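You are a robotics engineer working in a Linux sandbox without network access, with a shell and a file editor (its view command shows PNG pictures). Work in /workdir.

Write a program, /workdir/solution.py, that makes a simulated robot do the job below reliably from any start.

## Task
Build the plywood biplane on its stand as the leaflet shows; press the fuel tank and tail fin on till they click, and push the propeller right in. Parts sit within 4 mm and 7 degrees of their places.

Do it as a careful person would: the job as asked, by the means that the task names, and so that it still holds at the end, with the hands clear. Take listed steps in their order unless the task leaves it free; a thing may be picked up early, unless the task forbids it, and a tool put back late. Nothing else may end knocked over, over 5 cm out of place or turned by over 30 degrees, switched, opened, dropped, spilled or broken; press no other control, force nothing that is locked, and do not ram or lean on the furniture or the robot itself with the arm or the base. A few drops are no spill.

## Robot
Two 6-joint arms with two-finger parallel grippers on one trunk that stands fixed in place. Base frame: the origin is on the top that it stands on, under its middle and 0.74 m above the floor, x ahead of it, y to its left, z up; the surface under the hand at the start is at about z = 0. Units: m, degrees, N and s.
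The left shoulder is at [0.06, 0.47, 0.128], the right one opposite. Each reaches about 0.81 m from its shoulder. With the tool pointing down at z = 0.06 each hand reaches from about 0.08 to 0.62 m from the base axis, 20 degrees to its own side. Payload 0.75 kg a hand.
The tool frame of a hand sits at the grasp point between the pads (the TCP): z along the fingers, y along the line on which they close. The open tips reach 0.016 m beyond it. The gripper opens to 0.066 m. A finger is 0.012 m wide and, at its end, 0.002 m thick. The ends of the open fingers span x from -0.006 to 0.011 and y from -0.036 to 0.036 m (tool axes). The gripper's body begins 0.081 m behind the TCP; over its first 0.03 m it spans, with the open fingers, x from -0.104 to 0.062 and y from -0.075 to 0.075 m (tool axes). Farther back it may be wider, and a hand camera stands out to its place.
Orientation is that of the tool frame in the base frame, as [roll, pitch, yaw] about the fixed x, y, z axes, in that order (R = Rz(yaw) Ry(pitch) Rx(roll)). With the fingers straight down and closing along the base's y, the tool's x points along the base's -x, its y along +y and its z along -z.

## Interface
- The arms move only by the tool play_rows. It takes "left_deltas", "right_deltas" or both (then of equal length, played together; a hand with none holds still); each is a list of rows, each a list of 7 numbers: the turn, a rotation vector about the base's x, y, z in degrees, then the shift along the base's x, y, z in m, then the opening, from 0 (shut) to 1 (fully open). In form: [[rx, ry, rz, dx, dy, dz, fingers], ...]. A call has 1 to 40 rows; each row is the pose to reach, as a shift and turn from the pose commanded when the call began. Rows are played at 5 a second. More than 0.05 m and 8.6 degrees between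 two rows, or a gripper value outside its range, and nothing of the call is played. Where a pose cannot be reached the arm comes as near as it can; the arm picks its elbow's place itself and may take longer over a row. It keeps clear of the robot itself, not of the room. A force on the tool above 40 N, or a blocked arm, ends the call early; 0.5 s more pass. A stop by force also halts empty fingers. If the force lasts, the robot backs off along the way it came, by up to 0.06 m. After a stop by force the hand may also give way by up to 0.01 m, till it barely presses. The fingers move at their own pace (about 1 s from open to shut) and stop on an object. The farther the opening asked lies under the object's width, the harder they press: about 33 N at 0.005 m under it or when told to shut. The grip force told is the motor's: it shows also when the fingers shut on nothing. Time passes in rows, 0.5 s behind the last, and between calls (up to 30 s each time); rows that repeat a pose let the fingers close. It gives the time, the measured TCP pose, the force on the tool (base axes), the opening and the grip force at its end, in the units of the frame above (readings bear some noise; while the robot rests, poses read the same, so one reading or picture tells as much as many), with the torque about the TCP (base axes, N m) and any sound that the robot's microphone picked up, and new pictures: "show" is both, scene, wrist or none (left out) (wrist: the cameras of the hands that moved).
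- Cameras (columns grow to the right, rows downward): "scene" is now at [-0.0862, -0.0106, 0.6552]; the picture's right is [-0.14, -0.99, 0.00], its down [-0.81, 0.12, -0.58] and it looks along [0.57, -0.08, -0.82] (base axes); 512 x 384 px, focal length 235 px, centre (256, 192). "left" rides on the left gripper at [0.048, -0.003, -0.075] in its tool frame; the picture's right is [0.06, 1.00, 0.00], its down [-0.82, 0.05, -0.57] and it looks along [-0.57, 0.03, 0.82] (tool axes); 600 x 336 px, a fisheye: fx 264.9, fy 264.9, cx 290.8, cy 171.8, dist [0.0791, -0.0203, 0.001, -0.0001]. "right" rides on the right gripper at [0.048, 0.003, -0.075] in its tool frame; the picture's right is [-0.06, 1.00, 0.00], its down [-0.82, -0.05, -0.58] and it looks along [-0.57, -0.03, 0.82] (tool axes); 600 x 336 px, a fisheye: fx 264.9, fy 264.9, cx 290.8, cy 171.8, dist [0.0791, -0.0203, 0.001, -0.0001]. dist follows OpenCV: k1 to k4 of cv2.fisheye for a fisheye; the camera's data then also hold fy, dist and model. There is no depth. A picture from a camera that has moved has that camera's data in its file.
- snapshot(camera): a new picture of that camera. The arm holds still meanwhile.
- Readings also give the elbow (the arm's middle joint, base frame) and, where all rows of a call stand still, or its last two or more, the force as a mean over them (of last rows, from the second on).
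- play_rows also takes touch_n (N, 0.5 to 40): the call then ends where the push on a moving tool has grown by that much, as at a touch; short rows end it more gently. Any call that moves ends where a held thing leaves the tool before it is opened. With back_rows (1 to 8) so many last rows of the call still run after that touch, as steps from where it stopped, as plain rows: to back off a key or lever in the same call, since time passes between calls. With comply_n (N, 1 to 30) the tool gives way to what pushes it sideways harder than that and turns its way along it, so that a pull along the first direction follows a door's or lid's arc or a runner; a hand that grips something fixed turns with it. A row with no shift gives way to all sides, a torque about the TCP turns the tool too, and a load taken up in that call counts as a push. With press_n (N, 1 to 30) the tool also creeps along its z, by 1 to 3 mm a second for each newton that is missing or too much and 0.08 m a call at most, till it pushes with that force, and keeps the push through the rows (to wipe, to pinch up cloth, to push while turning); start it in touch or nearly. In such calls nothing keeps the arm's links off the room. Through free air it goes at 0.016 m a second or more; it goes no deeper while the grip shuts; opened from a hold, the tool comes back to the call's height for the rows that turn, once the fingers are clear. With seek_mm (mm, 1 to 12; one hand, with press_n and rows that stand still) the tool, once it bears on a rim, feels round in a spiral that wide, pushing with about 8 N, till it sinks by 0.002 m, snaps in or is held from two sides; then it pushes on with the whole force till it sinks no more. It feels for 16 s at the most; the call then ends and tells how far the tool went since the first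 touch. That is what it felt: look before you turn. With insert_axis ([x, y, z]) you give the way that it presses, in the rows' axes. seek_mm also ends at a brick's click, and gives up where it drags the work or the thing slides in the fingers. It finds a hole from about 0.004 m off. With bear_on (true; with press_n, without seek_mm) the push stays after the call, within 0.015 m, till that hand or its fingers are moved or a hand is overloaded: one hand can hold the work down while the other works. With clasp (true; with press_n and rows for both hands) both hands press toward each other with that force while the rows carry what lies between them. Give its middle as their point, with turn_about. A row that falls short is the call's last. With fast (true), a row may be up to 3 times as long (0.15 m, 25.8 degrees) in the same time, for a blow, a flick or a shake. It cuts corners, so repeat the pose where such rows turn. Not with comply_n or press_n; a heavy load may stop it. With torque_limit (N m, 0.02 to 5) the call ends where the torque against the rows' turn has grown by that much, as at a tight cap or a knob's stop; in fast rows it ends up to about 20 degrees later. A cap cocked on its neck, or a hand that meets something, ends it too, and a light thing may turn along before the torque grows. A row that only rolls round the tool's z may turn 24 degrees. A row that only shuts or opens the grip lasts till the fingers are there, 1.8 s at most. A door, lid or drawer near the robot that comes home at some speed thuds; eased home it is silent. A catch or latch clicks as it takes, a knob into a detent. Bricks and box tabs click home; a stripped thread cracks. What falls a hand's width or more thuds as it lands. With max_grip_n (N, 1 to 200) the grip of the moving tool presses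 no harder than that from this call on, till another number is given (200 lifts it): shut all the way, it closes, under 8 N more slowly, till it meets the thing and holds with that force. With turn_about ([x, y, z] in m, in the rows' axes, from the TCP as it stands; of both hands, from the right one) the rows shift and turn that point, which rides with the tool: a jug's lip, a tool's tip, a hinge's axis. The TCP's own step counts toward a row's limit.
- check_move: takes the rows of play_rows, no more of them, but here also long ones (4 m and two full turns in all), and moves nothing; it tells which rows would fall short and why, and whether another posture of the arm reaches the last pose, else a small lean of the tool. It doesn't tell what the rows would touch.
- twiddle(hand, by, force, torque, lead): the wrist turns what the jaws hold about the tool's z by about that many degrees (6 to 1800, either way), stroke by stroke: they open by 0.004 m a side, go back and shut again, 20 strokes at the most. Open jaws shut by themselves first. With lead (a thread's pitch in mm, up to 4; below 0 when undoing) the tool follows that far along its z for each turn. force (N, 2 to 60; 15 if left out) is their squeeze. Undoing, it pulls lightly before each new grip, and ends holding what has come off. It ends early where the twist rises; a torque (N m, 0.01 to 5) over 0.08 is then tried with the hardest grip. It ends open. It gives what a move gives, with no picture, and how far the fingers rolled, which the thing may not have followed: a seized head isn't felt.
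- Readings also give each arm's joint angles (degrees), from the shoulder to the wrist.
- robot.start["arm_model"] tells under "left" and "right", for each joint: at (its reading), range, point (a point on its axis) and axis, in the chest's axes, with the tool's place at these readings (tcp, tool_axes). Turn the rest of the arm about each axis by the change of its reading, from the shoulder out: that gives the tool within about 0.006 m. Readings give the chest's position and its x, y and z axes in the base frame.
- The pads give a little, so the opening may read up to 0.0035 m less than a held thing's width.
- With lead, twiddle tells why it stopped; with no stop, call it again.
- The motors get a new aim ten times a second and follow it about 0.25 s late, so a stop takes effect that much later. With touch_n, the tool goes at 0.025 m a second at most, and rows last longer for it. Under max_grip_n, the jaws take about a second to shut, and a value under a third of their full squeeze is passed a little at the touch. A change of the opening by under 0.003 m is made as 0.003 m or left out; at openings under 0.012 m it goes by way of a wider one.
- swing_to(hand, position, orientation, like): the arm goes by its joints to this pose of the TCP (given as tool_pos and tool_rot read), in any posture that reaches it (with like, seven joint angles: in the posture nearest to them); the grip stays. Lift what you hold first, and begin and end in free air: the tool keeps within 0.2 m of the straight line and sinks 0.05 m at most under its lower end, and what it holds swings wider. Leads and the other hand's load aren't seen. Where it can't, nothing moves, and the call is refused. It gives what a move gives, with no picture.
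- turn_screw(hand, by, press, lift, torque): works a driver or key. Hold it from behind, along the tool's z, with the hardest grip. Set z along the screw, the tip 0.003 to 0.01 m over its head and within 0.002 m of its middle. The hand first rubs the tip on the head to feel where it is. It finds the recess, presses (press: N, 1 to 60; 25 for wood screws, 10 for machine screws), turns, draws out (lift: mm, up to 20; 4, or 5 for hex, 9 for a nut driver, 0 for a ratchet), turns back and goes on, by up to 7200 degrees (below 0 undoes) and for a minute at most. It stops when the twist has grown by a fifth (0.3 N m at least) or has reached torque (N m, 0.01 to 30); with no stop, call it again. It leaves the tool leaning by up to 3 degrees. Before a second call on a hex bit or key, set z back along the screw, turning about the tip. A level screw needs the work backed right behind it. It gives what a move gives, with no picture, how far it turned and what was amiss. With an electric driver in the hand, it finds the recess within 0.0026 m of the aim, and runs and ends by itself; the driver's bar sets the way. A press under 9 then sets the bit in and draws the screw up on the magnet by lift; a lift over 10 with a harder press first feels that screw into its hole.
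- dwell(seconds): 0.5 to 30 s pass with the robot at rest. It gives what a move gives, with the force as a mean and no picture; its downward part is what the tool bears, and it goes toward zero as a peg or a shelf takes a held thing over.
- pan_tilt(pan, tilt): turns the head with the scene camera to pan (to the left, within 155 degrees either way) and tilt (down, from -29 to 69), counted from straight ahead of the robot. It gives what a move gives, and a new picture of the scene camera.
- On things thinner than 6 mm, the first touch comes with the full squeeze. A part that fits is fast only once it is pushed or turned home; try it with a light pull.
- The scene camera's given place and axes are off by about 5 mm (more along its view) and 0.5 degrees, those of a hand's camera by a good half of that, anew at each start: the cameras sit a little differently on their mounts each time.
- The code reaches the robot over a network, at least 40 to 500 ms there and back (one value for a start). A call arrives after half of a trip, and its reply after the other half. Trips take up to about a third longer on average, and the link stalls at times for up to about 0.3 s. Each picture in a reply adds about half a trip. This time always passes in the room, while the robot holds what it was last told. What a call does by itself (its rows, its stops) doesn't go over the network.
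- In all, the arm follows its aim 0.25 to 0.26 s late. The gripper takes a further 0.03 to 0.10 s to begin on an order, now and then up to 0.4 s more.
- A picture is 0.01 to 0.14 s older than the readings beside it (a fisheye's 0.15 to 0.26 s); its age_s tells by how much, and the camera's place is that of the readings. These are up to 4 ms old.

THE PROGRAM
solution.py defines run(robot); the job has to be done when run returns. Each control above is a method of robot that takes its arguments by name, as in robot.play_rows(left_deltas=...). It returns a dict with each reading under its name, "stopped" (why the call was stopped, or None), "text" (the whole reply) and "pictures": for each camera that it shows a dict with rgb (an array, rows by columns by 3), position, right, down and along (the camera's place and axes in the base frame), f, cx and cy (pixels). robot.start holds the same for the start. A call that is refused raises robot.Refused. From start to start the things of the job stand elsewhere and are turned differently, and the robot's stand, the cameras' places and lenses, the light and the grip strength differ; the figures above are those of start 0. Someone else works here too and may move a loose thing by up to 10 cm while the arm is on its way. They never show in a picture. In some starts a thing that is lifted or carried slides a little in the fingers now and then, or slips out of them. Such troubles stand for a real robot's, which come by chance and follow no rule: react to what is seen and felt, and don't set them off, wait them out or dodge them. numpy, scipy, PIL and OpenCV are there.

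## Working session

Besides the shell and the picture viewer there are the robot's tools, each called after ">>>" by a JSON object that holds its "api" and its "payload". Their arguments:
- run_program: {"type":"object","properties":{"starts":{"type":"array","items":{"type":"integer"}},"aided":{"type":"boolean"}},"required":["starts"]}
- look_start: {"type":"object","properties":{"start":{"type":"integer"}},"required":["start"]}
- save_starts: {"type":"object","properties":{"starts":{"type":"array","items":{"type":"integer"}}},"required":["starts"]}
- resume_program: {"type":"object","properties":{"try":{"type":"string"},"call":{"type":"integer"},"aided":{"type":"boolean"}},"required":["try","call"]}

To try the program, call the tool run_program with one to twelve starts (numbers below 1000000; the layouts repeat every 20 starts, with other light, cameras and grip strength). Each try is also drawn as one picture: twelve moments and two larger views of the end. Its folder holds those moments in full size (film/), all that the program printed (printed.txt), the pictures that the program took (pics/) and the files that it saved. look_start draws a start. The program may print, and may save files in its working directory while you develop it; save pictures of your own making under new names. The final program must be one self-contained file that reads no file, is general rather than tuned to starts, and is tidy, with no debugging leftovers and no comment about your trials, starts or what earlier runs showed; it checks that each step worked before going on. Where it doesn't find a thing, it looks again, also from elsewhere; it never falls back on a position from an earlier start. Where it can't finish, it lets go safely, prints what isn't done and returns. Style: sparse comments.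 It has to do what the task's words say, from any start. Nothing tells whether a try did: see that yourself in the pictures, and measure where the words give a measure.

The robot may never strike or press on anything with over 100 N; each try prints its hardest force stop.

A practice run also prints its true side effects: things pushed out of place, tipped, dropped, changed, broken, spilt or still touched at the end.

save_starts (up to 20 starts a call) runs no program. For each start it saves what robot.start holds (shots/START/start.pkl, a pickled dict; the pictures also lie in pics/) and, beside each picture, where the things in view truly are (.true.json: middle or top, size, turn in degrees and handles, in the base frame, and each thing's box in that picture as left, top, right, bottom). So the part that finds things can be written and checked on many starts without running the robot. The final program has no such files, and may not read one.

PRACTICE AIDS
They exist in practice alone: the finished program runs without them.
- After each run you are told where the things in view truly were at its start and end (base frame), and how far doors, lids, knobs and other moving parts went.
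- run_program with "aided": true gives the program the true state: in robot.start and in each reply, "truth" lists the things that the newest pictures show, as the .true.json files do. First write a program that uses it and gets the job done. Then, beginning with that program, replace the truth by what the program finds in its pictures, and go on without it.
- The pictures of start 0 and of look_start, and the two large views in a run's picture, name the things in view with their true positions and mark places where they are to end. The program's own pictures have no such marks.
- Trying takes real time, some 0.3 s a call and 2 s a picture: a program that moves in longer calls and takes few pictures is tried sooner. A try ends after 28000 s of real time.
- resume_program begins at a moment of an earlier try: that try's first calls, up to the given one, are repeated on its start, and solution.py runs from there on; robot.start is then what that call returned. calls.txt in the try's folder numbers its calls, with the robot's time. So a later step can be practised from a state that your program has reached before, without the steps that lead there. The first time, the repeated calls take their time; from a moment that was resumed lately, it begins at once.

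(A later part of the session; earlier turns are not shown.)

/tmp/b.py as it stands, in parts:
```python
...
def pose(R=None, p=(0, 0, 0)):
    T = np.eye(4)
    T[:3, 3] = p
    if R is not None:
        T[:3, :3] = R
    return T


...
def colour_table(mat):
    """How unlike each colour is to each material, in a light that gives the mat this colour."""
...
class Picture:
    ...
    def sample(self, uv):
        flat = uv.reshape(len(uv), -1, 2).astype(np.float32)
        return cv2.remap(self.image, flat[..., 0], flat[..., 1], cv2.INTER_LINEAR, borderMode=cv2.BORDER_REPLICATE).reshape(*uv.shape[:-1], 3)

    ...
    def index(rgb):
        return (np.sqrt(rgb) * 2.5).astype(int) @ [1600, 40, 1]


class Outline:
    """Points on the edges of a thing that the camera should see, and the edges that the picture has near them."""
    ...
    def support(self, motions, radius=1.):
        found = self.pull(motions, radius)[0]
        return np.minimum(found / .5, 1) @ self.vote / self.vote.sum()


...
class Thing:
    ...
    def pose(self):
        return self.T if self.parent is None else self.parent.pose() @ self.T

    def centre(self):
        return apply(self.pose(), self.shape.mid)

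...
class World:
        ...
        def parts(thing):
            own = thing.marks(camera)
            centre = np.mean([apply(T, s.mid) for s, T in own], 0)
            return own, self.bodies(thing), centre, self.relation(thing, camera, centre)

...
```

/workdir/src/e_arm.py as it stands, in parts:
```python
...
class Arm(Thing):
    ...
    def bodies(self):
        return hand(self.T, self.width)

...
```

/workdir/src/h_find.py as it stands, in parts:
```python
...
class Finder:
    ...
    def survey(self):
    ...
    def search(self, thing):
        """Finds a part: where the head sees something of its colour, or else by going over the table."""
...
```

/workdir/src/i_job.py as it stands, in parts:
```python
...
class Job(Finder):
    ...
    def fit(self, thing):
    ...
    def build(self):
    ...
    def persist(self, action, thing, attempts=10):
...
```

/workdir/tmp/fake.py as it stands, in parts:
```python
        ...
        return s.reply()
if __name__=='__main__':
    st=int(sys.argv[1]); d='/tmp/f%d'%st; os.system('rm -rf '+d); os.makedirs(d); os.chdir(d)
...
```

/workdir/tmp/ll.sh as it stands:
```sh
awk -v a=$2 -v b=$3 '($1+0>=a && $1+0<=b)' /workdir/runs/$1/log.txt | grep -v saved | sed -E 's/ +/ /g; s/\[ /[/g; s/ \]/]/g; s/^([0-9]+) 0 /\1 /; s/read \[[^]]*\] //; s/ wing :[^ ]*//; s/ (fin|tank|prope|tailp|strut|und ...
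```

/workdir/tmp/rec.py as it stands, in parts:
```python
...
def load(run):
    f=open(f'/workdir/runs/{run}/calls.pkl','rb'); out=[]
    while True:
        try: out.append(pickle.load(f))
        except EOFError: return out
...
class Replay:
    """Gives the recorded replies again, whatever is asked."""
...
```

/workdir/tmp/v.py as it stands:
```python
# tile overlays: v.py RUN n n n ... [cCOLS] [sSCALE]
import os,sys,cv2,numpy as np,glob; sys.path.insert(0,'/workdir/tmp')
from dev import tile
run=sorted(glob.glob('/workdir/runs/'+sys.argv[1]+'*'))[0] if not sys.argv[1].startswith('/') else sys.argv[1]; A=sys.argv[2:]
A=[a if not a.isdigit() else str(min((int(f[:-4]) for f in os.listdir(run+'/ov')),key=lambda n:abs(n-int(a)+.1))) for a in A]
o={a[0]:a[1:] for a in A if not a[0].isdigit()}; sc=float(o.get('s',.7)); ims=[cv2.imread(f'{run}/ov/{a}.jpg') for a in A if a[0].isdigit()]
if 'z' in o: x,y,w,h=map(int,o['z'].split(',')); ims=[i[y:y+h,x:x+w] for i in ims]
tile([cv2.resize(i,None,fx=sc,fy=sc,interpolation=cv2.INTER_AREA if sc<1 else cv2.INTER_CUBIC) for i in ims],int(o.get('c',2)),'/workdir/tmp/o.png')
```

```bash
cd /workdir; for r in runs/034_*; do echo "== $r"; grep -E 'TROUBLE| > |!!' $r/log.txt | grep -v 'heard.*\(snap\|click\)' | sed -E 's/ +/ /g' | cut -c1-110 | awk '{printf "%s; ", $0} END {print ""}'; done
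```

```text
== runs/034_start102
23 0 > search undercarriage; 30 0 > search tank; 36 0 > search fin; 198 0 TROUBLE the strut is not home; 198 0 > recover strut; 227 0 > withdraw strut ; 244 0 > move_aside fin; 247 0 > drag fin; 247 0 > drag fin; 247 0 TROUBLE no way to pick the fin up; 247 0 > recover fin; 248 492 > move_aside fin; 250 0 > drag fin; 250 0 > drag fin; 250 0 TROUBLE no way to pick the fin up; 250 0 > recover fin; 251 498 > move_aside fin; 264 0 > put_down left; 283 576 !! play_rows stopped in row 9 (left hand): the held thing left the tool; the commanded pose is now the; 283 576 TROUBLE a move ended early: stopped in row 9 (left hand): the held thing left the tool; the commanded ; 283 576 > recover upper wing; 284 577 > search upper wing; 426 875 !! play_rows stopped in row 9 (left hand): the held thing left the tool; the commanded pose is now the; 426 875 TROUBLE a move ended early: stopped in row 9 (left hand): the held thing left the tool; the commanded ; 426 875 > recover tailplane; 427 877 > search tailplane; 
== runs/034_start104
23 0 > search fuselage; 30 0 > search tank; 36 0 > search fin; 
== runs/034_start105
23 0 > search tank; 29 0 > search fin; 99 0 > withdraw lower wing ; 240 0 TROUBLE the upper wing is not where it should be; 240 0 > recover upper wing; 242 473 > look_over; 249 0 TROUBLE the upper wing is not where it should be; 249 0 > recover upper wing; 251 489 > look_over; 258 0 TROUBLE the upper wing is not where it should be; 258 0 > recover upper wing; 260 505 > look_over; 263 0 > put_down left; 282 568 !! play_rows heard: thud, thud | stopped in row 26 (left hand): the held thing left the tool; the comm; 282 568 TROUBLE a move ended early: stopped in row 26 (left hand): the held thing left the tool; the commanded; 282 568 > recover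 upper wing; 283 569 > search upper wing; 330 0 > search tank; 
== runs/034_start107
23 0 > search upper wing; 33 0 > search tank; 39 0 > search fin; 121 255 !! play_rows stopped in row 10 (right hand): the held thing left the tool; the commanded pose is now t; 121 255 TROUBLE a move ended early: stopped in row 10 (right hand): the held thing left the tool; the commande; 121 255 > recover fuselage; 124 258 > search fuselage; 
== runs/034_start109
23 0 > search tank; 29 0 > search fin; 80 162 !! play_rows stopped in row 7 (left hand): the held thing left the tool; the commanded pose is now the ; 80 162 TROUBLE a move ended early: stopped in row 7 (left hand): the held thing left the tool; the commanded p; 80 162 > recover lower wing; 81 164 > search lower wing; 436 0 > withdraw propeller ; 
== runs/034_start112
23 0 > search tank; 29 0 > search fin; 332 0 > withdraw fin ; 382 0 > withdraw propeller ; 
== runs/034_start80
23 0 > search undercarriage; 30 0 > search fuselage; 36 0 > search tank; 43 0 > search fin; 
== runs/034_start81
26 0 > search fuselage; 33 0 > search tank; 39 0 > search fin; 210 0 TROUBLE the strut is not where it should be; 210 0 > recover strut; 212 457 > look_over; 226 0 TROUBLE the lower wing is not where it should be; 226 0 > recover strut; 228 491 > look_over; 421 0 > withdraw propeller ; 
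== runs/034_start83
23 0 > search undercarriage; 30 0 > search fuselage; 37 0 > search tank; 43 0 > search fin; 240 0 > withdraw upper wing ; 264 0 > drag tank; 426 0 > withdraw propeller ; 
== runs/034_start86
23 0 > search undercarriage; 30 0 > search tank; 36 0 > search fin; 74 0 > move_aside fin; 88 0 > put_down left; 
== runs/034_start94
23 0 > search tank; 29 0 > search fin; 81 200 !! play_rows stopped in row 8 (left hand): the held thing left the tool; the commanded pose is now the ; 81 200 TROUBLE a move ended early: stopped in row 8 (left hand): the held thing left the tool; the commanded p; 81 200 > recover lower wing; 82 202 > search lower wing; 301 727 !! play_rows stopped in row 6 (left hand): the held thing left the tool; the commanded pose is now the; 301 727 TROUBLE a move ended early: stopped in row 6 (left hand): the held thing left the tool; the commanded ; 301 727 > recover tailplane; 302 729 > search tailplane; 370 0 TROUBLE the fin is not where it should be; 370 0 > recover fin; 372 899 > look_over; 392 0 > withdraw fin ; 407 0 > withdraw fin ; 411 0 TROUBLE the fin is not where it should be; 411 0 > recover fin; 413 993 > look_over; 429 0 TROUBLE the fin is not where it should be; 429 0 > recover fin; 431 1041 > look_over; 434 0 > put_down left; 518 0 > centre_tail; 542 0 > AUDIT FAILED undercarriage [ 0.1 0.2 -0.2 -0. 0. 0.1]; 
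== runs/034_start99
23 0 > search undercarriage; 30 0 > search fuselage; 36 0 > search tank; 43 0 > search fin; 175 0 > withdraw strut ; 309 0 > press tank (12, 19, 26); 375 822 TROUBLE no free way for the left arm; 375 822 > recover fin; 376 824 > look_over; 381 0 TROUBLE no free way for the left arm; 381 0 > recover fin; 382 845 > look_over; 387 0 TROUBLE no free way for the left arm; 387 0 > recover fin; 388 865 > look_over; 391 0 > put_down right; 530 0 > centre_tail; 
```

```bash
cd /workdir; W=170 bash tmp/ll.sh 034_start105 228 292; python3 tmp/v.py 034_start105 232 234 240 249 258 280
```

```text
228 look *stand:0.94/73 fusel:1.00/15 lower:0.68/64 fusel:0.75/17 *upper:0.68/193
232 453 took upper wing w 46.9 [-0.6 0. -0. -0.1 -0. -0.2]
234 look *stand:0.92/53 fusel:0.88/15 lower:0.58/44 fusel:0.80/29 *upper:0.74/207
234 plan upper wing 0.1 [('left', 48, [-0.0, -0.0, 3.0], [0.3, 0.0, -1.0])]
236 look *stand:0.00/0 fusel:0.91/93 *fusel:0.94/72 *upper:0.48/205
236 stage [2.6 -2.6 14. 1. 0. 0. 0.] seen [-0.3 -1. 39.6] rot [0.7 1. -0.7] S [314.8 -31.2]
238 look *stand:0.84/27 fusel:0.95/81 *fusel:0.96/148 *upper:0.46/206
238 stage [2.6 -2.6 14. 1. 0. 0. 0.] seen [3.2 -2.2 15.] rot [0.1 -0.1 -0.1] S [315.2 -31.3]
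240 look *stand:0.91/38 fusel:0.93/81 *fusel:0.95/182 *upper:0.45/206
240 TROUBLE the upper wing is not where it should be
240 > recover upper wing
242 473 > look_over
244 478 look stand:0.95/32 fusel:0.98/55 lower:0.97/20 fusel:0.82/56 upper:0.85/39
245 look stand:0.95/64 lower:0.67/29 *upper:0.92/208
245 plan upper wing 0.1 [('left', 48, [0.0, 0.0, 4.0], [-0.3, -0.0, -1.0])]
247 look *stand:0.00/0 fusel:0.93/84 *fusel:0.95/97 *upper:0.45/205
247 stage [2.6 -2.6 14. 1. 0. 0. 0.] seen [3.3 -7.9 35.7] rot [-0.5 0.2 -0.1] S [315.3 -31.]
249 look *stand:0.88/21 fusel:0.96/80 *fusel:0.97/140 *upper:0.42/208
249 TROUBLE the upper wing is not where it should be
249 > recover upper wing
251 489 > look_over
253 494 look stand:0.93/33 fusel:0.97/56 lower:0.94/22 fusel:0.82/54 upper:0.88/40
254 look stand:0.97/64 lower:0.67/31 *upper:0.93/207
254 plan upper wing 0.1 [('left', 48, [0.0, -0.0, 4.0], [-0.3, -0.0, -1.0])]
256 look *stand:0.00/0 fusel:0.93/82 *fusel:0.96/84 *upper:0.46/207
256 stage [2.6 -2.6 14. 1. 0. 0. 0.] seen [2.2 -6.1 37.5] rot [-0.5 0.1 0.1] S [315.3 -30.9]
258 look *stand:0.91/22 fusel:0.96/81 *fusel:0.93/140 *upper:0.43/208
258 TROUBLE the upper wing is not where it should be
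258 > recover upper wing
260 505 > look_over
262 510 look stand:0.94/33 fusel:0.97/56 lower:0.95/22 fusel:0.84/53 upper:0.89/40
263 look stand:0.97/65 lower:0.69/33 *upper:0.93/206
263 > put_down left
263 plan upper wing 0.7 [('left', 48, [0.0, 0.0, 3.0], [-0.3, 0.0, -1.0])]
263 plan upper wing 0.7 [('left', 48, [0.0, 0.0, 3.0], [-0.3, 0.0, -1.0])]
263 plan upper wing 0.7 [('left', 48, [0.0, 0.0, 3.0], [-0.3, 0.0, -1.0])]
263 plan upper wing 1.2 [('left', 48, [0.0, 0.0, 3.0], [0.3, 0.0, -1.0])]
263 plan upper wing 0.7 [('left', 48, [0.0, 0.0, 3.0], [0.3, 0.0, -1.0])]
263 plan upper wing 1.2 [('left', 48, [0.0, 0.0, 3.0], [-0.3, 0.0, -1.0])]
263 plan upper wing 1.2 [('left', 48, [0.0, 0.0, 3.0], [-0.3, 0.0, -1.0])]
263 plan upper wing 0.7 [('left', 48, [0.0, 0.0, 3.0], [0.3, 0.0, -1.0])]
263 plan upper wing 0.2 [('left', 48, [0.0, 0.0, 3.0], [-0.3, 0.0, -1.0])]
263 plan upper wing 0.2 [('left', 48, [0.0, 0.0, 3.0], [-0.3, 0.0, -1.0])]
270 look stand:1.00/23 *upper:0.74/229
270 plan upper wing 1.4 [('left', 48, [0.0, 0.0, 3.0], [-0.3, 0.0, -1.0])]
273 look *stand:0.98/58 fusel:0.96/18 lower:0.73/55 fusel:0.89/32 *upper:0.79/164
275 look *stand:0.95/63 fusel:0.96/25 lower:0.75/32 *upper:0.77/197
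279 558 took upper wing w 46.9 [-0.4 0. 2.7 0.1 -0. -0.2]
281 look *stand:0.97/42 fusel:0.97/20 lower:0.83/31 *upper:0.79/205
281 plan upper wing 0.1 [('left', 48, [0.0, 0.0, 5.0], [-0.3, 0.0, -1.0])]
282 568 !! play_rows heard: thud, thud | stopped in row 26 (left hand): the held thing left the tool; the commanded pose is now the measured one
282 568 TROUBLE a move ended early: stopped in row 26 (left hand): the held thing left the tool; the commanded pose is now the measured one
282 568 > recover upper wing
283 569 > search upper wing
286 575 look stand:0.91/33 fusel:0.98/56 lower:0.96/23 fusel:0.89/52
289 look stand:0.95/84 lower:0.72/55
289 identify upper wing True [369. 144. 20.] [0.01 0.01 1.]
291 look fusel:0.97/23 *upper:0.68/242
291 plan upper wing 1.8 [('left', 48, [0.0, 0.0, 3.0], [0.0, 0.0, -1.0])]
```

View /workdir/tmp/o.png

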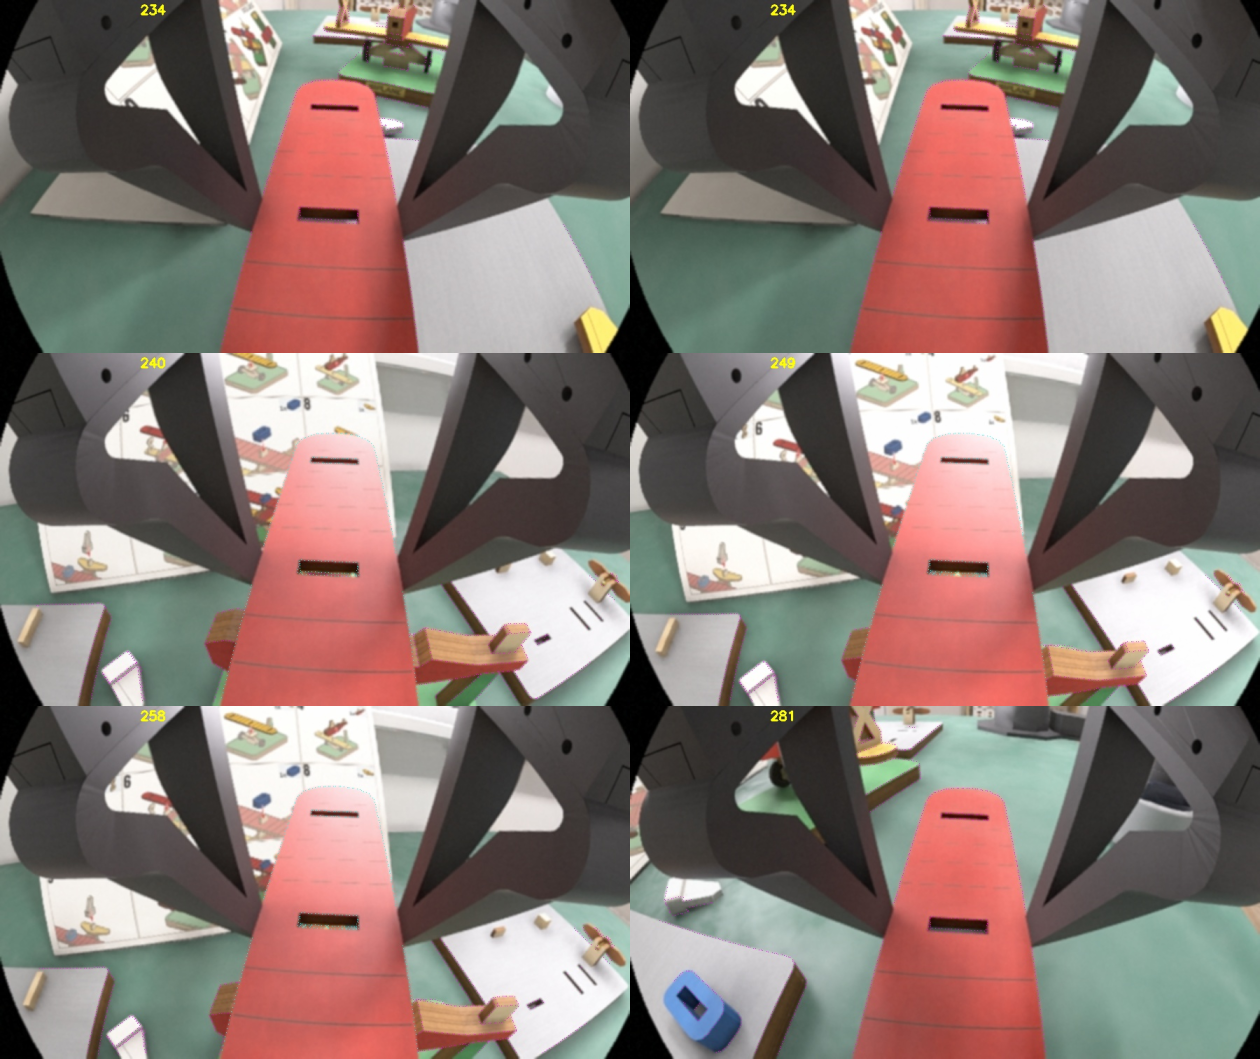

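```bash
cd /workdir; cat src/d_world.py
```

```text
from c_parts import *
# ---------------------------------------------------------------- pictures

def tones(rgb):
    v = np.log(rgb + 8.)
    return np.stack([v[..., 0] - v[..., 1], v[..., 2] - v[..., 1], v.mean(-1)], -1)


LEVELS = tones(np.stack(np.meshgrid(*[((np.arange(40) + .5) / 2.5) ** 2] * 3, indexing='ij'), -1).reshape(-1, 3)).astype(np.float32)


def colour_table(mat):
    """How unlike each colour is to each material, in a light that gives the mat this colour."""
    table = []
    for colour, darkest, brightest in COLOURS.values():
        shades = np.outer(np.geomspace(darkest, brightest, 9), np.array(colour) * mat / COLOURS['mat'][0])
        glare = np.maximum(shades.max(1, keepdims=True) - 230, 0) * .45 + shades.mean(1, keepdims=True) * .1
        cost = np.inf
        for t in tones(np.minimum(np.vstack([shades, shades + glare]), 255)).astype(np.float32):
            chroma = .045 + .085 * np.hypot(t[0], t[1]) + 2 * np.exp(-t[2])
            bleached = 7 * max(1 - abs(t[0] / tones(mat)[0]) / .7, 0) * (not table)
            cost = np.minimum(cost, (LEVELS - t) ** 2 @ np.float32([chroma ** -2, chroma ** -2, .16 ** -2]) + bleached)
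        table.append(cost / 2)
    return np.array(table).T


class Picture:
    def __init__(self, data, camera):
        self.camera, self.lens = camera, data.get('dist')
        self.f, self.c = data['f'], np.array([data['cx'], data['cy']]) - .5
        self.image = cv2.GaussianBlur(np.asarray(data['rgb'], np.float32), (0, 0), .7)
        self.size = np.array(self.image.shape[1::-1])
        some = self.image[::3, ::3].reshape(-1, 3)
        tone, centre = tones(some), tones(camera.mat)
        for width in (.15, .09, .07):
            mat = (norm(tone[:, :2] - centre[:2], axis=1) < width) & (tone[:, 0] < -.08) & (tone[:, 2] > 4)
            centre = np.median(tone[mat], 0) if mat.any() else centre
        # A small patch of mat may lie in shadow, and says little about the light.
        trust, mat = min(4 * mat.mean(), 1), np.percentile(some[mat], 60, axis=0) if mat.sum() > 800 else camera.mat
        camera.level = camera.level or mat[1]
        mat = mat * (camera.level / mat[1]) ** (1 - trust)
        if camera.table is None or abs(np.log(mat / camera.mat)).max() > .12:
            camera.mat, camera.table = mat, colour_table(mat)
        self.table = camera.table

    def bend(self, a):
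        return a * np.polyval([*self.lens[::-1], 1], a * a)

    def project(self, p):
        if self.lens is None:
            return p[..., :2] / np.maximum(p[..., 2:], 1e-3) * self.f + self.c
        r = np.hypot(p[..., 0], p[..., 1]) + 1e-12
        return p[..., :2] * (self.f * self.bend(np.minimum(np.arctan2(r, p[..., 2]), 1.7)) / r)[..., None] + self.c

    def rays(self, uv):
        v = (uv - self.c) / self.f
        r, angles = norm(v, axis=-1) + 1e-12, np.linspace(0, 1.7, 400)
        a = np.arctan(r) if self.lens is None else np.interp(r, self.bend(angles), angles)
        return np.concatenate([v * (np.sin(a) / r)[..., None], np.cos(a)[..., None]], -1)

    def within(self, uv, rim=4):
        inside = ((uv > rim) & (uv < self.size - 1 - rim)).all(-1)
        return inside if self.lens is None else inside & (norm(uv - self.c, axis=-1) < 285)

    def sample(self, uv):
        flat = uv.reshape(len(uv), -1, 2).astype(np.float32)
        return cv2.remap(self.image, flat[..., 0], flat[..., 1], cv2.INTER_LINEAR, borderMode=cv2.BORDER_REPLICATE).reshape(*uv.shape[:-1], 3)

    @staticmethod
    def index(rgb):
        return (np.sqrt(rgb) * 2.5).astype(int) @ [1600, 40, 1]


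class Outline:
    """Points on the edges of a thing that the camera should see, and the edges that the picture has near them."""

    def __init__(self, picture, view, own, others, centre, spacing=4.):
        bodies, eye, rows = own + others, view[:3, 3], []
        for i, (s, T) in enumerate(own):
            v = (eye - T[:3, 3]) @ T[:3, :3] - s.p
            first, second = (v * s.n1).sum(1) > 0, (v * s.n2).sum(1) > 0
            k = np.flatnonzero((first != second) | (first & s.crease))
            M = inv(view) @ T
            p = apply(M, s.p[k])
            uv, depth = picture.project(p), norm(p, axis=1)
            t = (picture.project(p + 1e-4 * s.t[k] @ M[:3, :3].T) - uv) * 1e4
            scale = norm(t, axis=1) + 1e-9
            run = np.floor(np.cumsum(scale * s.gap[k]) / spacing)
            m = picture.within(uv) & (p[:, 2] > .005) & (np.diff(run, prepend=0) > 0) & (scale * depth > .25 * picture.f)
            rows.append((p[m], uv[m], (t / scale[:, None])[m], depth[m], s.line[k[m]] + 1000 * i))
        p, uv, t, depth, line = (np.concatenate(c) for c in zip(*rows))
        n = t[:, ::-1] * [1, -1]
        probes = picture.rays(uv[:, None] + n[:, None] * np.array([-2.6, -.15, .15, 2.6])[:, None]).reshape(-1, 3)
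        far, body, face, material, normal = (a.reshape(len(p), 4, *a.shape[1:]) for a in cast(bodies, eye, probes @ view[:3, :3].T))
        mine = (body >= 0) & (body < len(own))

        def alike(a, b):
            return (material[:, a] == material[:, b]) & ((normal[:, a] * normal[:, b]).sum(1) > .75)

        m = (far[:, 1:3].min(1) > depth - .8 * MM) & mine[:, 1:3].any(1) & ~alike(1, 2) & ~alike(0, 3)
        m &= ~((material == DARK) & ~mine & (far < depth[:, None])).any(1)
        self.picture, self.count = picture, m.sum()
        self.uv, self.n, self.t, self.depth, self.line = uv[m], n[m], t[m], depth[m], line[m]
        self.material, self.up, self.mine = material[m][:, ::3], normal[m][:, ::3, 2], mine[m][:, ::3]
        self.clean = (alike(0, 1) & alike(2, 3))[m]
        self.plain = (self.material[:, 0] != self.material[:, 1]) | (abs(self.up[:, 0] - self.up[:, 1]) > .5)
        slope = np.stack([((picture.project(p[m] + 1e-5 * a) - self.uv) * self.n).sum(1) * 1e5 for a in view[:3, :3]], 1)
        self.slope = np.c_[slope, np.cross(apply(view, p[m]) - centre, slope)]

    def search(self, reach):
        s = np.arange(-reach - 2.5, reach + 2.6, .5)
        uv = self.uv[:, None, None] + self.n[:, None, None] * s[:, None, None] + self.t[:, None, None] * np.array([-1.2, 0, 1.2])[:, None]
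        rgb = self.picture.sample(uv).mean(2)
        step = rgb[:, 6:-2] - rgb[:, 2:-6]
        size = norm(step, axis=2)
        contrast = size / np.sqrt(rgb[:, 4:-4].mean(2) + 20)
        index, floor = Picture.index(rgb), np.where(self.mine, .1, .4)
        worth = contrast ** 2 / (contrast ** 2 + 1.)
        for side, cut in enumerate((slice(0, -8), slice(8, None))):
            unlike = self.picture.table[index[:, cut], self.material[:, side, None]]
            worth = worth * (floor[:, side, None] + (1 - floor[:, side, None]) / (1 + (unlike / 4) ** 2))
        light = np.log(np.array([np.mean(c[0]) for c in COLOURS.values()])[self.material] * (.55 + .45 * np.maximum(self.up, 0))) @ [-1, 1]
        worth = np.where(step.sum(2) * light[:, None] < -.4 * abs(step.sum(2)), worth * .3, worth)
        a, b, c = size[:, :-2], size[:, 1:-1], size[:, 2:]
        worth = np.where((b >= a) & (b > c), worth[:, 1:-1], 0)
        place = s[5:-5] + .25 * np.clip((a - c) / np.minimum(a - 2 * b + c, -1e-6), -1, 1)
        best = np.argsort(-worth, axis=1)[:, :2 + int(reach / 6)]
        self.worth, self.place = np.take_along_axis(worth, best, 1), np.take_along_axis(place, best, 1)
        crowd = np.bincount(self.line)[self.line]
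        self.weight = np.where(self.clean, 1, .2) / (.3 ** 2 + crowd * (.15 ** 2 + (.07 * MM * self.picture.f / self.depth) ** 2))
        self.vote = np.where(self.clean, 1, .4) * np.where(self.plain, 1, .3)

    def pull(self, motions, radius):
        """For each trial motion and point: how well it finds an edge, and where."""
        w = self.worth * np.exp(-.5 * ((self.place - (motions @ self.slope.T)[..., None]) / radius) ** 2)
        return w.sum(-1), (w * self.place).sum(-1) / (w.sum(-1) + 1e-9)

    def equations(self, motions, radius):
        found, place = self.pull(motions, radius)
        w = found / (found + .15) * (self.weight if radius < 1.5 else self.vote * min(1, 60 / self.count) / radius ** 2)
        weighted = w[:, None] * self.slope.T
        return weighted @ self.slope, (weighted @ place[..., None])[..., 0]

    def support(self, motions, radius=1.):
        found = self.pull(motions, radius)[0]
        return np.minimum(found / .5, 1) @ self.vote / self.vote.sum()


class Fit:
    """The pose near the expected one at which a thing's edges lie best on the picture's."""

    def __init__(self, picture, own, others, centre, cov):
        view, stiff = picture.camera.pose(), np.linalg.inv(cov)
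        noise = np.random.default_rng(0).normal(size=(150, 6)) @ np.linalg.cholesky(cov).T
        self.motion, self.support, self.score, self.count, self.information = np.zeros(6), 0, 0, 0, np.zeros((6, 6))
        for narrowing in (1, .3, .08, .02):
            M = nudged(pose(p=centre), self.motion) @ pose(p=-centre)
            edges = Outline(picture, view, [(s, M @ T) for s, T in own], others, centre + self.motion[:3])
            if edges.count < 12:
                self.support = self.score = self.count = 0
                return
            sigma = narrowing * np.sqrt(((edges.slope @ cov) * edges.slope).sum(1).mean())
            edges.search(np.clip(round(3 * sigma), 3, 45))
            trials = np.vstack([np.zeros(6), noise[:int(min(150, 6 * sigma ** 2))] * narrowing * 1.2])
            for radius in [*np.geomspace(max(sigma / 2.5, 1.6), 1.6, 2 + int(min(sigma / 2, 4))), 1.1, .9]:
                H, b = edges.equations(trials, radius)
                trials = np.linalg.solve(H + stiff, (b - stiff @ self.motion)[..., None])[..., 0]
                total = trials + self.motion
                score = edges.support(trials, radius) - .15 / min(edges.count, 60) * ((total @ stiff) * total).sum(1)
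                keep = np.argsort(-score)[:max(4, len(trials) // 2)]
                trials, H, score = trials[keep], H[keep], score[keep]
            self.motion, self.information, self.count = self.motion + trials[0], H[0], edges.count
            self.support, self.score = edges.support(trials[:1])[0], score[0]
            if abs(edges.slope @ trials[0]).max() < 2.5:
                return


# ---------------------------------------------------------------- what is known of the room

class Thing:
    """Something with an uncertain pose on its parent."""

    def __init__(self, world, name, T, cov, parent=None):
        self.world, self.name, self.T, self.parent = world, name, T, parent
        self.shape, self.at = SHAPES.get(name), world.add(self, cov)
        self.fit, self.seen, self.found = None, False, True

    def pose(self):
        return self.T if self.parent is None else self.parent.pose() @ self.T

    def centre(self):
        return apply(self.pose(), self.shape.mid)

    def bodies(self):
        return [(self.shape, self.pose())] if self.shape and self.known() else []

    def known(self):
        return self.found and (self.parent is None or self.parent.known())

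    def on(self, other):
        return self.parent is not None and (self.parent is other or self.parent.on(other))

    def marks(self, camera):
        """The bodies whose edges this camera is to follow."""
        return self.bodies() if self.name != 'leaflet' else []

    def frame(self):
        return about(self.pose()[:3, 3]) @ np.kron(np.eye(2), np.eye(3) if self.parent is None else self.parent.pose()[:3, :3])

    def jacobian(self):
        J = np.zeros((6, len(self.world.cov))) if self.parent is None else self.parent.jacobian()
        J[:, self.at] += self.frame()
        return J

    def correct(self, x):
        self.T = nudged(self.T, x)

    def loosen(self, cov, frame=None):
        """Adds uncertainty that is given in the axes of a frame and about its origin."""
        frame = self.pose() if frame is None else frame
        A = np.linalg.solve(self.frame(), about(frame[:3, 3]) @ np.kron(np.eye(2), frame[:3, :3]))
        self.world.cov[self.at, self.at] += A @ cov @ A.T

    def doubt(self):
        """How it may have moved unnoticed: a covariance and its frame."""
        if self.parent is None:
            loose = self.shape.radius < .1 or self.name.endswith('wing')
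            return spread(np.array([3, 3, 1 if loose else .01]), np.array([2, 2, 4] if loose else [.02, .02, 1.5])), pose(p=self.pose()[:3, 3])
        if self.parent.shape is None:
            return spread(np.array([1.5, .5, 1.5]), np.array([1.5, 4, 1.5])), self.parent.pose() @ pose(p=PAD)
        return spread(1.5, 2), self.pose()

    def reset(self, T, cov, parent=None):
        self.T, self.parent, P = T, parent, self.world.cov
        P[self.at], P[:, self.at] = 0, 0
        P[self.at, self.at] = cov

    def relax(self, T, cov, keep):
        """Forgets part of what is known of how it lies within its play round T."""
        self.T, P = nudged(T, keep * between(T, self.T)), self.world.cov
        P[self.at] *= keep
        P[:, self.at] *= keep
        P[self.at, self.at] += (1 - keep ** 2) * cov

    def attach(self, parent, relabel=np.eye(4)):
        T, J, F = self.pose() @ relabel, self.jacobian(), np.eye(len(self.world.cov))
        self.T, self.parent = T if parent is None else inv(parent.pose()) @ T, parent
        F[self.at] = np.linalg.solve(self.frame(), J if parent is None else J - parent.jacobian())
        self.world.cov = F @ self.world.cov @ F.T


class Camera(Thing):
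    mat, table, level = np.array(COLOURS['mat'][0], float), None, None

    @staticmethod
    def stated(data):
        U, _, V = np.linalg.svd(np.array([data['right'], data['down'], data['along']], float).T)
        return pose(U @ V, data['position'])


class World:
    def __init__(self):
        self.things, self.cov, self.mat = [], np.zeros((0, 0)), np.array([[-.02, -.62], [.67, .56]])

    def add(self, thing, cov):
        n = len(self.cov)
        self.cov = np.pad(self.cov, (0, len(cov)))
        self.cov[n:, n:] = cov
        self.things.append(thing)
        return slice(n, n + len(cov))

    def bodies(self, *without):
        return [b for t in self.things if t not in without for b in t.bodies()]

    def correct(self, x):
        for thing in self.things:
            thing.correct(x[thing.at])

    def relation(self, thing, other, point):
        """How the errors move one thing against another, about a point."""
        return about(-point) @ (thing.jacobian() - other.jacobian())

    def constrain(self, G, error, cov):
        gain = self.cov @ G.T @ np.linalg.inv(G @ self.cov @ G.T + cov)
        self.correct(gain @ error)
        self.cov = self.cov - gain @ G @ self.cov

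    def observe(self, picture, focus=()):
        """Fits the things in view one by one, the surest first, and then all together."""
        camera, queue, seen = picture.camera, [], []
        for thing in self.things:
            thing.fit, thing.seen = None, False
            own = thing.marks(camera)
            if own:
                p = np.vstack([apply(inv(camera.pose()) @ T, s.skin[::3]) for s, T in own])
                uv = picture.project(p)
                uv = uv[picture.within(uv, -15) & (p[:, 2] > 0)]
                extent = np.ptp(uv, axis=0).mean() if len(uv) > 4 else 0
                if extent > (8 if thing in focus else 28):
                    queue.append((thing is not camera.parent, thing in focus and thing.shape.radius < .08, -extent, len(queue), thing))
        before, moved = self.cov.copy(), np.zeros(len(self.cov))

        def parts(thing):
            own = thing.marks(camera)
            centre = np.mean([apply(T, s.mid) for s, T in own], 0)
            return own, self.bodies(thing), centre, self.relation(thing, camera, centre)

        for *_, thing in sorted(queue):
            own, others, centre, G = parts(thing)
            S = G @ self.cov @ G.T + spread(.03, .02)
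            fit = Fit(picture, own, others, centre, S)
            for scale, enough in ((1, .93), (9, .65)) if thing in focus else ():
                if fit.support > enough:
                    break
                calm, (cov, frame) = self.cov.copy(), thing.doubt()
                thing.loosen(cov * scale, frame)
                wider = G @ self.cov @ G.T + spread(.03, .02)
                second = Fit(picture, own, others, centre, wider)
                if second.score > max(fit.score + .05, .5) and second.count > .6 * fit.count:
                    fit, S, before = second, wider, before + self.cov - calm
                else:
                    self.cov = calm
            thing.fit, thing.seen = fit, fit.support > (.45 if thing in focus else .55)
            if thing.seen:
                gain = self.cov @ G.T @ np.linalg.inv(S)
                self.correct(gain @ fit.motion)
                moved += gain @ fit.motion
                self.cov = self.cov - gain @ (S - np.linalg.inv(np.linalg.inv(S) + fit.information / 3)) @ gain.T
                seen.append(thing)
        rows = []
        for thing in seen:
            own, others, centre, G = parts(thing)
            edges = Outline(picture, camera.pose(), own, others, centre, 3.)
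            if edges.count > 10:
                edges.search(3)
                rows.append((edges, G))
        x, gain = np.zeros(len(before)), np.eye(len(before))
        for radius in (1.2, 1., .8, .8):
            H, b = np.zeros_like(before), np.zeros_like(x)
            for edges, G in rows:
                Hk, bk = edges.equations((G @ x)[None], radius)
                H, b = H + G.T @ Hk[0] @ G, b + G.T @ bk[0]
            gain = np.linalg.inv(np.eye(len(x)) + before @ H)
            x = gain @ (before @ b - moved)
        self.correct(x)
        self.cov = (gain @ before + before @ gain.T) / 2
```

```bash
cd /workdir; export OMP_NUM_THREADS=1; grep -n -A16 "^COLOURS" src/b_geo.py; cat tmp/rec.py | head -60; cat tmp/t24.py | head -30
```

```text
5:COLOURS = {'mat': ((109, 135, 112), .45, 1.35), 'edge': ((128, 86, 56), .3, 1.6), 'ply': ((208, 182, 138), .33, 1.5),
6-           'grey': ((165, 157, 150), .5, 1.45), 'green': ((112, 175, 104), .35, 1.4), 'yellow': ((212, 159, 48), .55, 1.5),
7-           'red': ((159, 53, 42), .4, 1.5), 'white': ((232, 224, 212), .42, 1.5), 'blue': ((74, 118, 172), .25, 1.5),
8-           'dark': ((66, 61, 58), .15, 1.6), 'brass': ((150, 112, 45), .3, 1.8)}
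9-MATERIALS = list(COLOURS)
10-MAT, DARK, GREY, WHITE = map(MATERIALS.index, ('mat', 'dark', 'grey', 'white'))
11-
12-
13-class Prism:
14-    """An outline with holes (in mm), drawn out along an axis. Quiet ones only hide and block."""
15-
16-    def __init__(self, axis, lo, hi, rings, cap, side='edge', quiet=False):
17-        self.order = {'x': [1, 2, 0], 'y': [0, 2, 1], 'z': [0, 1, 2]}[axis]
18-        self.back, self.quiet, self.rings = np.argsort(self.order), quiet, []
19-        for k, ring in enumerate(rings):
20-            p = np.array(ring, float) * MM
21-            area = np.sum(p[:, 0] * np.roll(p[:, 1], -1) - p[:, 1] * np.roll(p[:, 0], -1))
import pickle, time, atexit
class Rec:
    """Records all calls and replies (dev only)."""
    def __init__(s,robot): s.r=robot; s.start=robot.start; s.Refused=robot.Refused; s.f=open('calls.pkl','wb'); pickle.dump(('start',{},robot.start),s.f); s.n=0; s.last=robot.start; s.truth=robot.start.get('truth')
    def __getattr__(s,k):
        def f(**kw):
            r=getattr(s.r,k)(**kw); s.n+=1; s.last=r; pickle.dump((k,kw,r),s.f); s.f.flush()
            if r.get('truth'): s.truth=r['truth']
            return r
        return f
def load(run):
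    f=open(f'/workdir/runs/{run}/calls.pkl','rb'); out=[]
    while True:
        try: out.append(pickle.load(f))
        except EOFError: return out
def extra(r): return ' | '.join(l for l in r['text'].split('\n') if not l.startswith(('left_','right_','chest','head','t:','left joints','right joints')))
class End(BaseException): pass
class Replay:
    """Gives the recorded replies again, whatever is asked."""
    class Refused(Exception): pass
    def __init__(s,run): s.C=load(run); s.start=s.C[0][2]; s.n=0
    def __getattr__(s,k):
        def f(**kw):
            s.n+=1
            if s.n>=len(s.C) or s.C[s.n][0]!=k: raise End('call %d %s'%(s.n,k))
            return s.C[s.n][2]
        return f
import sys,os; sys.path[:0]=['/workdir/src','/workdir/tmp']
os.makedirs('/tmp/rp',exist_ok=True); os.chdir('/tmp/rp')
from devjob import *
run,k,n=sys.argv[1],int(sys.argv[2]),int(sys.argv[3])
R=Replay(run); job=begin(R,'%s/state_%s.pkl'%(run,k)); R.n=ST['n0']; R.C=R.C[:n+1]
for a in job.rig.arms: a.adrift=False
def fl2(r,s,*a):
    S=inv(job.stand.pose()); f=lambda T:np.r_[T[:3,3]*1e3,rotvec(T[:3,:3])/DEG].round(1)
    print(R.n,'stage',s.stage.round(1)); print('   part',f(S@s.thing.pose()),'bearer',f(S@job.bearer(s.thing).pose()),'fus',f(S@job.fuselage.pose()))
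    print('   tool',(apply(S@s.arm.pose(),PAD)*1e3).round(1),(S@s.arm.pose())[:3,2].round(2),'inhand',(between(s.arm.grip.T,inv(s.thing.T))*[1e3,1e3,1e3,57,57,57]).round(1), 'stand',(job.stand.pose()[:2,3]*1e3).round(1))
wrap(Fitting,'look',fl2)
try: job.build()
except End as e: print(e)
```

```bash
cd /workdir; python3 - <<'E'
import re,glob,collections,numpy as np
for r in sorted(glob.glob('runs/034_*')+glob.glob('runs/031_*')):
    low=collections.defaultdict(list)
    for l in open(r+'/log.txt'):
        if ' look ' in l:
            for n,s,c in re.findall(r'\*([a-z ]{3,5}):([\d.]+)/(\d+)',l):
                if float(s)<.58 and int(c)>25: low[n].append('%s:%s'%(l.split()[0],s[1:]))
    print(r[5:],' | '.join('%s(%d) %s'%(n,len(v),' '.join(sorted(v,key=lambda x:x.split(':')[1])[:3])) for n,v in low.items()))
E
```

```text
031_start41 fusel(1) 7:.03 | lower(4) 92:.19 65:.47 111:.52 | under(2) 126:.53 124:.55 | strut(8) 262:.04 265:.09 296:.11
031_start43 under(1) 7:.04 | fusel(79) 7:.02 481:.46 565:.46 | upper(3) 249:.47 252:.50 10:.56 | strut(1) 286:.48 | stand(7) 641:.36 500:.45 502:.46 | tank(1) 353:.20
031_start44 fusel(1) 7:.04 | lower(2) 154:.55 152:.56
031_start45 tailp(3) 13:.54 337:.55 335:.56 | strut(4) 144:.52 141:.55 139:.57 | lower(1) 146:.55 | upper(7) 238:.48 240:.48 236:.49 | fusel(1) 337:.56 | prope(1) 442:.57
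031_start46 under(4) 7:.05 136:.47 132:.48 | fusel(1) 320:.53
031_start47 tank(1) 19:.01 | upper(5) 206:.52 211:.52 208:.53 | fin(1) 308:.55
031_start48 
031_start52 lower(1) 10:.10 | fin(10) 31:.37 335:.47 337:.47 | under(2) 87:.32 437:.56 | fusel(1) 335:.55
031_start54 tailp(1) 10:.56 | strut(1) 240:.51 | fusel(4) 263:.53 368:.54 265:.56
031_start57 upper(2) 10:.51 443:.57 | stand(2) 244:.50 242:.55 | fusel(2) 429:.54 283:.55
031_start58 under(1) 7:.05 | fusel(1) 7:.02 | strut(2) 411:.46 201:.57
031_start59 under(1) 7:.06 | fusel(1) 7:.03 | tank(2) 329:.07 33:.25 | stand(7) 228:.13 230:.16 222:.17 | lower(1) 230:.19
034_start102 under(1) 17:.02 | tailp(1) 20:.54 | stand(2) 154:.18 161:.49 | strut(5) 159:.48 156:.51 584:.52
034_start104 fusel(2) 17:.04 439:.55 | under(2) 108:.52 102:.57 | stand(1) 259:.49
034_start105 upper(12) 249:.42 258:.43 240:.45 | tank(1) 330:.01 | tailp(1) 409:.55 | fusel(1) 411:.57
034_start107 upper(6) 20:.44 239:.53 31:.56
034_start109 fusel(1) 288:.54 | tailp(1) 340:.56
034_start112 lower(1) 197:.54
034_start80 under(1) 17:.07 | fusel(1) 17:.03 | upper(1) 20:.56 | fin(1) 49:.28
034_start81 fusel(1) 20:.07 | lower(1) 183:.57 | strut(3) 210:.23 456:.38 226:.46
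034_start83 under(1) 17:.01 | fusel(4) 17:.02 384:.40 386:.43
034_start86 under(1) 17:.04 | strut(8) 236:.44 461:.46 182:.47 | fusel(6) 424:.49 422:.51 417:.53 | stand(1) 436:.50
034_start94 fusel(4) 331:.49 333:.49 326:.53 | stand(1) 335:.48 | fin(10) 429:.37 370:.40 411:.44 | under(2) 539:.42 536:.56
034_start99 under(1) 17:.06 | fusel(1) 17:.07 | prope(2) 484:.53 548:.55 | upper(1) 545:.48
```

```bash
cd /workdir; export OMP_NUM_THREADS=1; cat > tmp/t30.py <<'E'
# replays runs and keeps the weak looks as cases
import sys,os,copy; sys.path[:0]=['/workdir/src','/workdir/tmp']
os.makedirs('/tmp/rp%d'%os.getpid(),exist_ok=True); os.chdir('/tmp/rp%d'%os.getpid()); os.makedirs('/workdir/tmp/cases',exist_ok=True)
from dev import *
from i_job import *
from rec import *
import pickle,i_job
i_job.print=lambda *a:0
obs=World.observe; rng=np.random.default_rng(0); G={}
def observe(w,pic,focus=()):
    if not focus: return obs(w,pic,focus)
    sh=[(t,t.shape,t.fit,getattr(t,'table',None)) for t in w.things]
    for t,*_ in sh: t.shape=t.fit=None; t.table=None
    blob=pickle.dumps((w,pic.camera,focus))
    for t,s,f,tb in sh: t.shape,t.fit,t.table=s,f,tb
    obs(w,pic,focus); R=G['R']
    low=min([t.fit.support for t in focus if t.fit and t.fit.count>25]+[1])
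    if low<.58 or rng.random()<.04:
        d=list(R.C[R.n][2]['pictures'].values())[0]
        pickle.dump((blob,d,low),open('/workdir/tmp/cases/%s_%d.pkl'%(G['run'],R.n),'wb'))
World.observe=observe
for run in sys.argv[1:]:
    G['run']=run; G['R']=R=Replay(run); job=Job(R)
    try: job.persist(lambda _:job.survey(),job.parts[0],3); job.build()
    except End as e: print(run,'end',e,len(R.C))
    print(run,R.n,len(R.C),flush=True)
E
(timeout 570 python3 tmp/t30.py 034_start105 034_start94 034_start86 034_start107 034_start104 034_start109 > /tmp/a.txt 2>&1 &) ; timeout 570 python3 tmp/t30.py 034_start102 034_start81 034_start83 034_start99 034_start80 034_start112; cat /tmp/a.txt; ls tmp/cases | wc -l
```

```text
034_start102 589 591
034_start81 459 461
034_start83 484 486
034_start99 554 556
034_start80 431 433
034_start112 416 418
034_start105 534 536
034_start94 542 544
034_start86 467 469
034_start107 419 421
034_start104 457 459
150
```

```bash
cd /workdir; export OMP_NUM_THREADS=1; cat > tmp/t31.py <<'E'
# re-observes the kept cases; prints the supports
import sys,os,glob,pickle; sys.path[:0]=['/workdir/src','/workdir/tmp']
from dev import *
from i_job import *
def case(f):
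    blob,d,low=pickle.load(open(f,'rb')); w,cam,focus=pickle.loads(blob)
    for t in w.things: t.shape=SHAPES.get(t.name)
    for a in w.things:
        if isinstance(a,Arm): a.shape=None
    cam.table=colour_table(cam.mat); return w,Picture(d,cam),focus,low
if __name__=='__main__':
  out={}; cols=[]
  for f in sorted(glob.glob('/workdir/tmp/cases/*.pkl')):
    w,pic,focus,low=case(f); w.observe(pic,focus); n=os.path.basename(f)[9:-4]
    for t in focus:
        if t.fit and t.fit.count>25:
            e=Outline(pic,pic.camera.pose(),t.bodies(),w.bodies(t),t.centre()); e.search(3); z=np.zeros((1,6)); s=e.support(z)[0]
            T=pic.table; pic.table=T*0; e.search(3); s2=e.support(z)[0]; pic.table=T
            out[n,t.name,w.things.index(t)]=(t.fit.support,s,s2,t.fit.count,t.pose())
            if t.seen:
                for side,sg in enumerate((-1,1)):
                    rgb=pic.sample((e.uv+e.n*sg*2.2)[:,None])[:,0]; m=e.mine[:,side]&e.clean
                    cols+=[(n,mm,*c,T[Picture.index(c),mm]) for mm,c in zip(e.material[m,side],rgb[m])]
  pickle.dump((out,cols),open('/workdir/tmp/%s.pkl'%sys.argv[1],'wb'))
E
time python3 tmp/t31.py base; python3 - <<'E'
import pickle,numpy as np,collections
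out,cols=pickle.load(open('/workdir/tmp/base.pkl','rb'))
for k,v in sorted(out.items(),key=lambda kv:kv[1][0]):
    if .15<v[0]<.52: print(k[0],k[1],np.round(v[:3],2),v[3],end=' ; ')
print()
names=['mat','edge','ply','grey','green','yellow','red','white','blue','dark','brass']
A=np.array([c[1:] for c in cols],float)
for m in range(11):
    a=A[A[:,0]==m]
    if len(a)>50:
        bad=a[a[:,4]>5]; from scipy.cluster.vq import kmeans2
        c,l=kmeans2(bad[:,1:4],5,seed=0,minit='++') if len(bad)>20 else ([],[])
        print(names[m],len(a),'bad %.2f'%(len(bad)/len(a)),[(x.round().astype(int).tolist(),int((l==i).sum())) for i,x in enumerate(c)])
E
```

```text
102_154 stand [0.18 0.18 0.23] 35 ; 81_210 strut [0.23 0.22 0.42] 125 ; 80_49 fin [0.28 0.13 0.19] 55 ; 94_429 fin [0.37 0.37 0.95] 82 ; 81_456 strut [0.38 0.35 0.81] 48 ; 94_370 fin [0.4  0.4  0.91] 85 ; 83_384 fuselage [0.4  0.4  0.72] 38 ; 94_539 undercarriage [0.42 0.44 0.76] 35 ; 105_249 upper wing [0.42 0.42 0.9 ] 208 ; 105_258 upper wing [0.43 0.42 0.9 ] 208 ; 83_386 fuselage [0.43 0.44 0.8 ] 45 ; 107_20 upper wing [0.44 0.41 0.64] 154 ; 94_411 fin [0.44 0.44 0.96] 83 ; 86_236 strut [0.44 0.43 0.95] 128 ; 105_240 upper wing [0.45 0.44 0.9 ] 206 ; 105_247 upper wing [0.45 0.46 0.9 ] 205 ; 81_226 strut [0.46 0.46 0.58] 157 ; 105_238 upper wing [0.46 0.46 0.92] 206 ; 86_461 strut [0.46 0.45 0.9 ] 73 ; 105_256 upper wing [0.46 0.47 0.91] 207 ; 86_182 strut [0.47 0.47 0.8 ] 101 ; 102_159 strut [0.48 0.5  0.79] 108 ; 105_236 upper wing [0.48 0.48 0.93] 205 ; 99_545 upper wing [0.48 0.48 0.9 ] 83 ; 83_389 fuselage [0.48 0.48 0.77] 43 ; 94_335 stand [0.48 0.5  0.61] 27 ; 104_259 stand [0.49 0.51 0.64] 53 ; 94_331 fuselage [0.49 0.48 0.72] 146 ; 102_161 stand [0.49 0.51 0.6 ] 42 ; 86_424 fuselage [0.49 0.5  0.89] 129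 ; 86_187 strut [0.49 0.49 0.79] 101 ; 94_333 fuselage [0.49 0.51 0.72] 143 ; 86_436 stand [0.5  0.93 0.96] 41 ; 102_156 strut [0.51 0.52 0.75] 107 ; 86_422 fuselage [0.51 0.51 0.87] 122 ; 105_307 upper wing [0.52 0.52 0.9 ] 235 ; 104_108 undercarriage [0.52 0.51 0.82] 40 ; 
edge 23019 bad 0.20 [([84, 53, 19], 1302), ([27, 12, 4], 1192), ([164, 135, 78], 103), ([118, 85, 34], 486), ([59, 28, 10], 1631)]
ply 2729 bad 0.15 [([177, 135, 81], 62), ([23, 15, 8], 77), ([60, 42, 23], 129), ([112, 69, 35], 85), ([143, 99, 57], 63)]
grey 1154 bad 0.01 []
green 6563 bad 0.01 [([24, 45, 20], 51), ([183, 184, 107], 16), ([127, 168, 172], 1), ([73, 68, 37], 4), ([117, 114, 66], 18)]
yellow 6046 bad 0.02 [([254, 253, 194], 97), ([97, 64, 13], 3), ([223, 207, 149], 28), ([59, 38, 8], 9), ([200, 166, 102], 10)]
red 7341 bad 0.16 [([245, 148, 145], 293), ([61, 32, 19], 21), ([252, 214, 209], 313), ([126, 84, 59], 25), ([250, 182, 178], 495)]
white 1645 bad 0.18 [([173, 139, 100], 121), ([59, 50, 43], 43), ([129, 103, 75], 40), ([101, 81, 60], 43), ([153, 118, 77], 42)]
blue 1497 bad 0.14 [([10, 10, 24], 133), ([147, 118, 161], 22), ([95, 101, 148], 12), ([52, 38, 55], 34), ([85, 73, 102], 6)]
dark 1294 bad 0.06 [([35, 46, 26], 11), ([60, 45, 36], 6), ([51, 60, 42], 8), ([29, 31, 17], 40), ([20, 24, 13], 13)]
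brass 318 bad 0.12 [([153, 131, 100], 1), ([84, 63, 14], 25), ([231, 174, 122], 1), ([71, 48, 9], 8), ([111, 75, 14], 3)]
real	0m35.919s
user	0m34.886s
sys	0m0.197s
```

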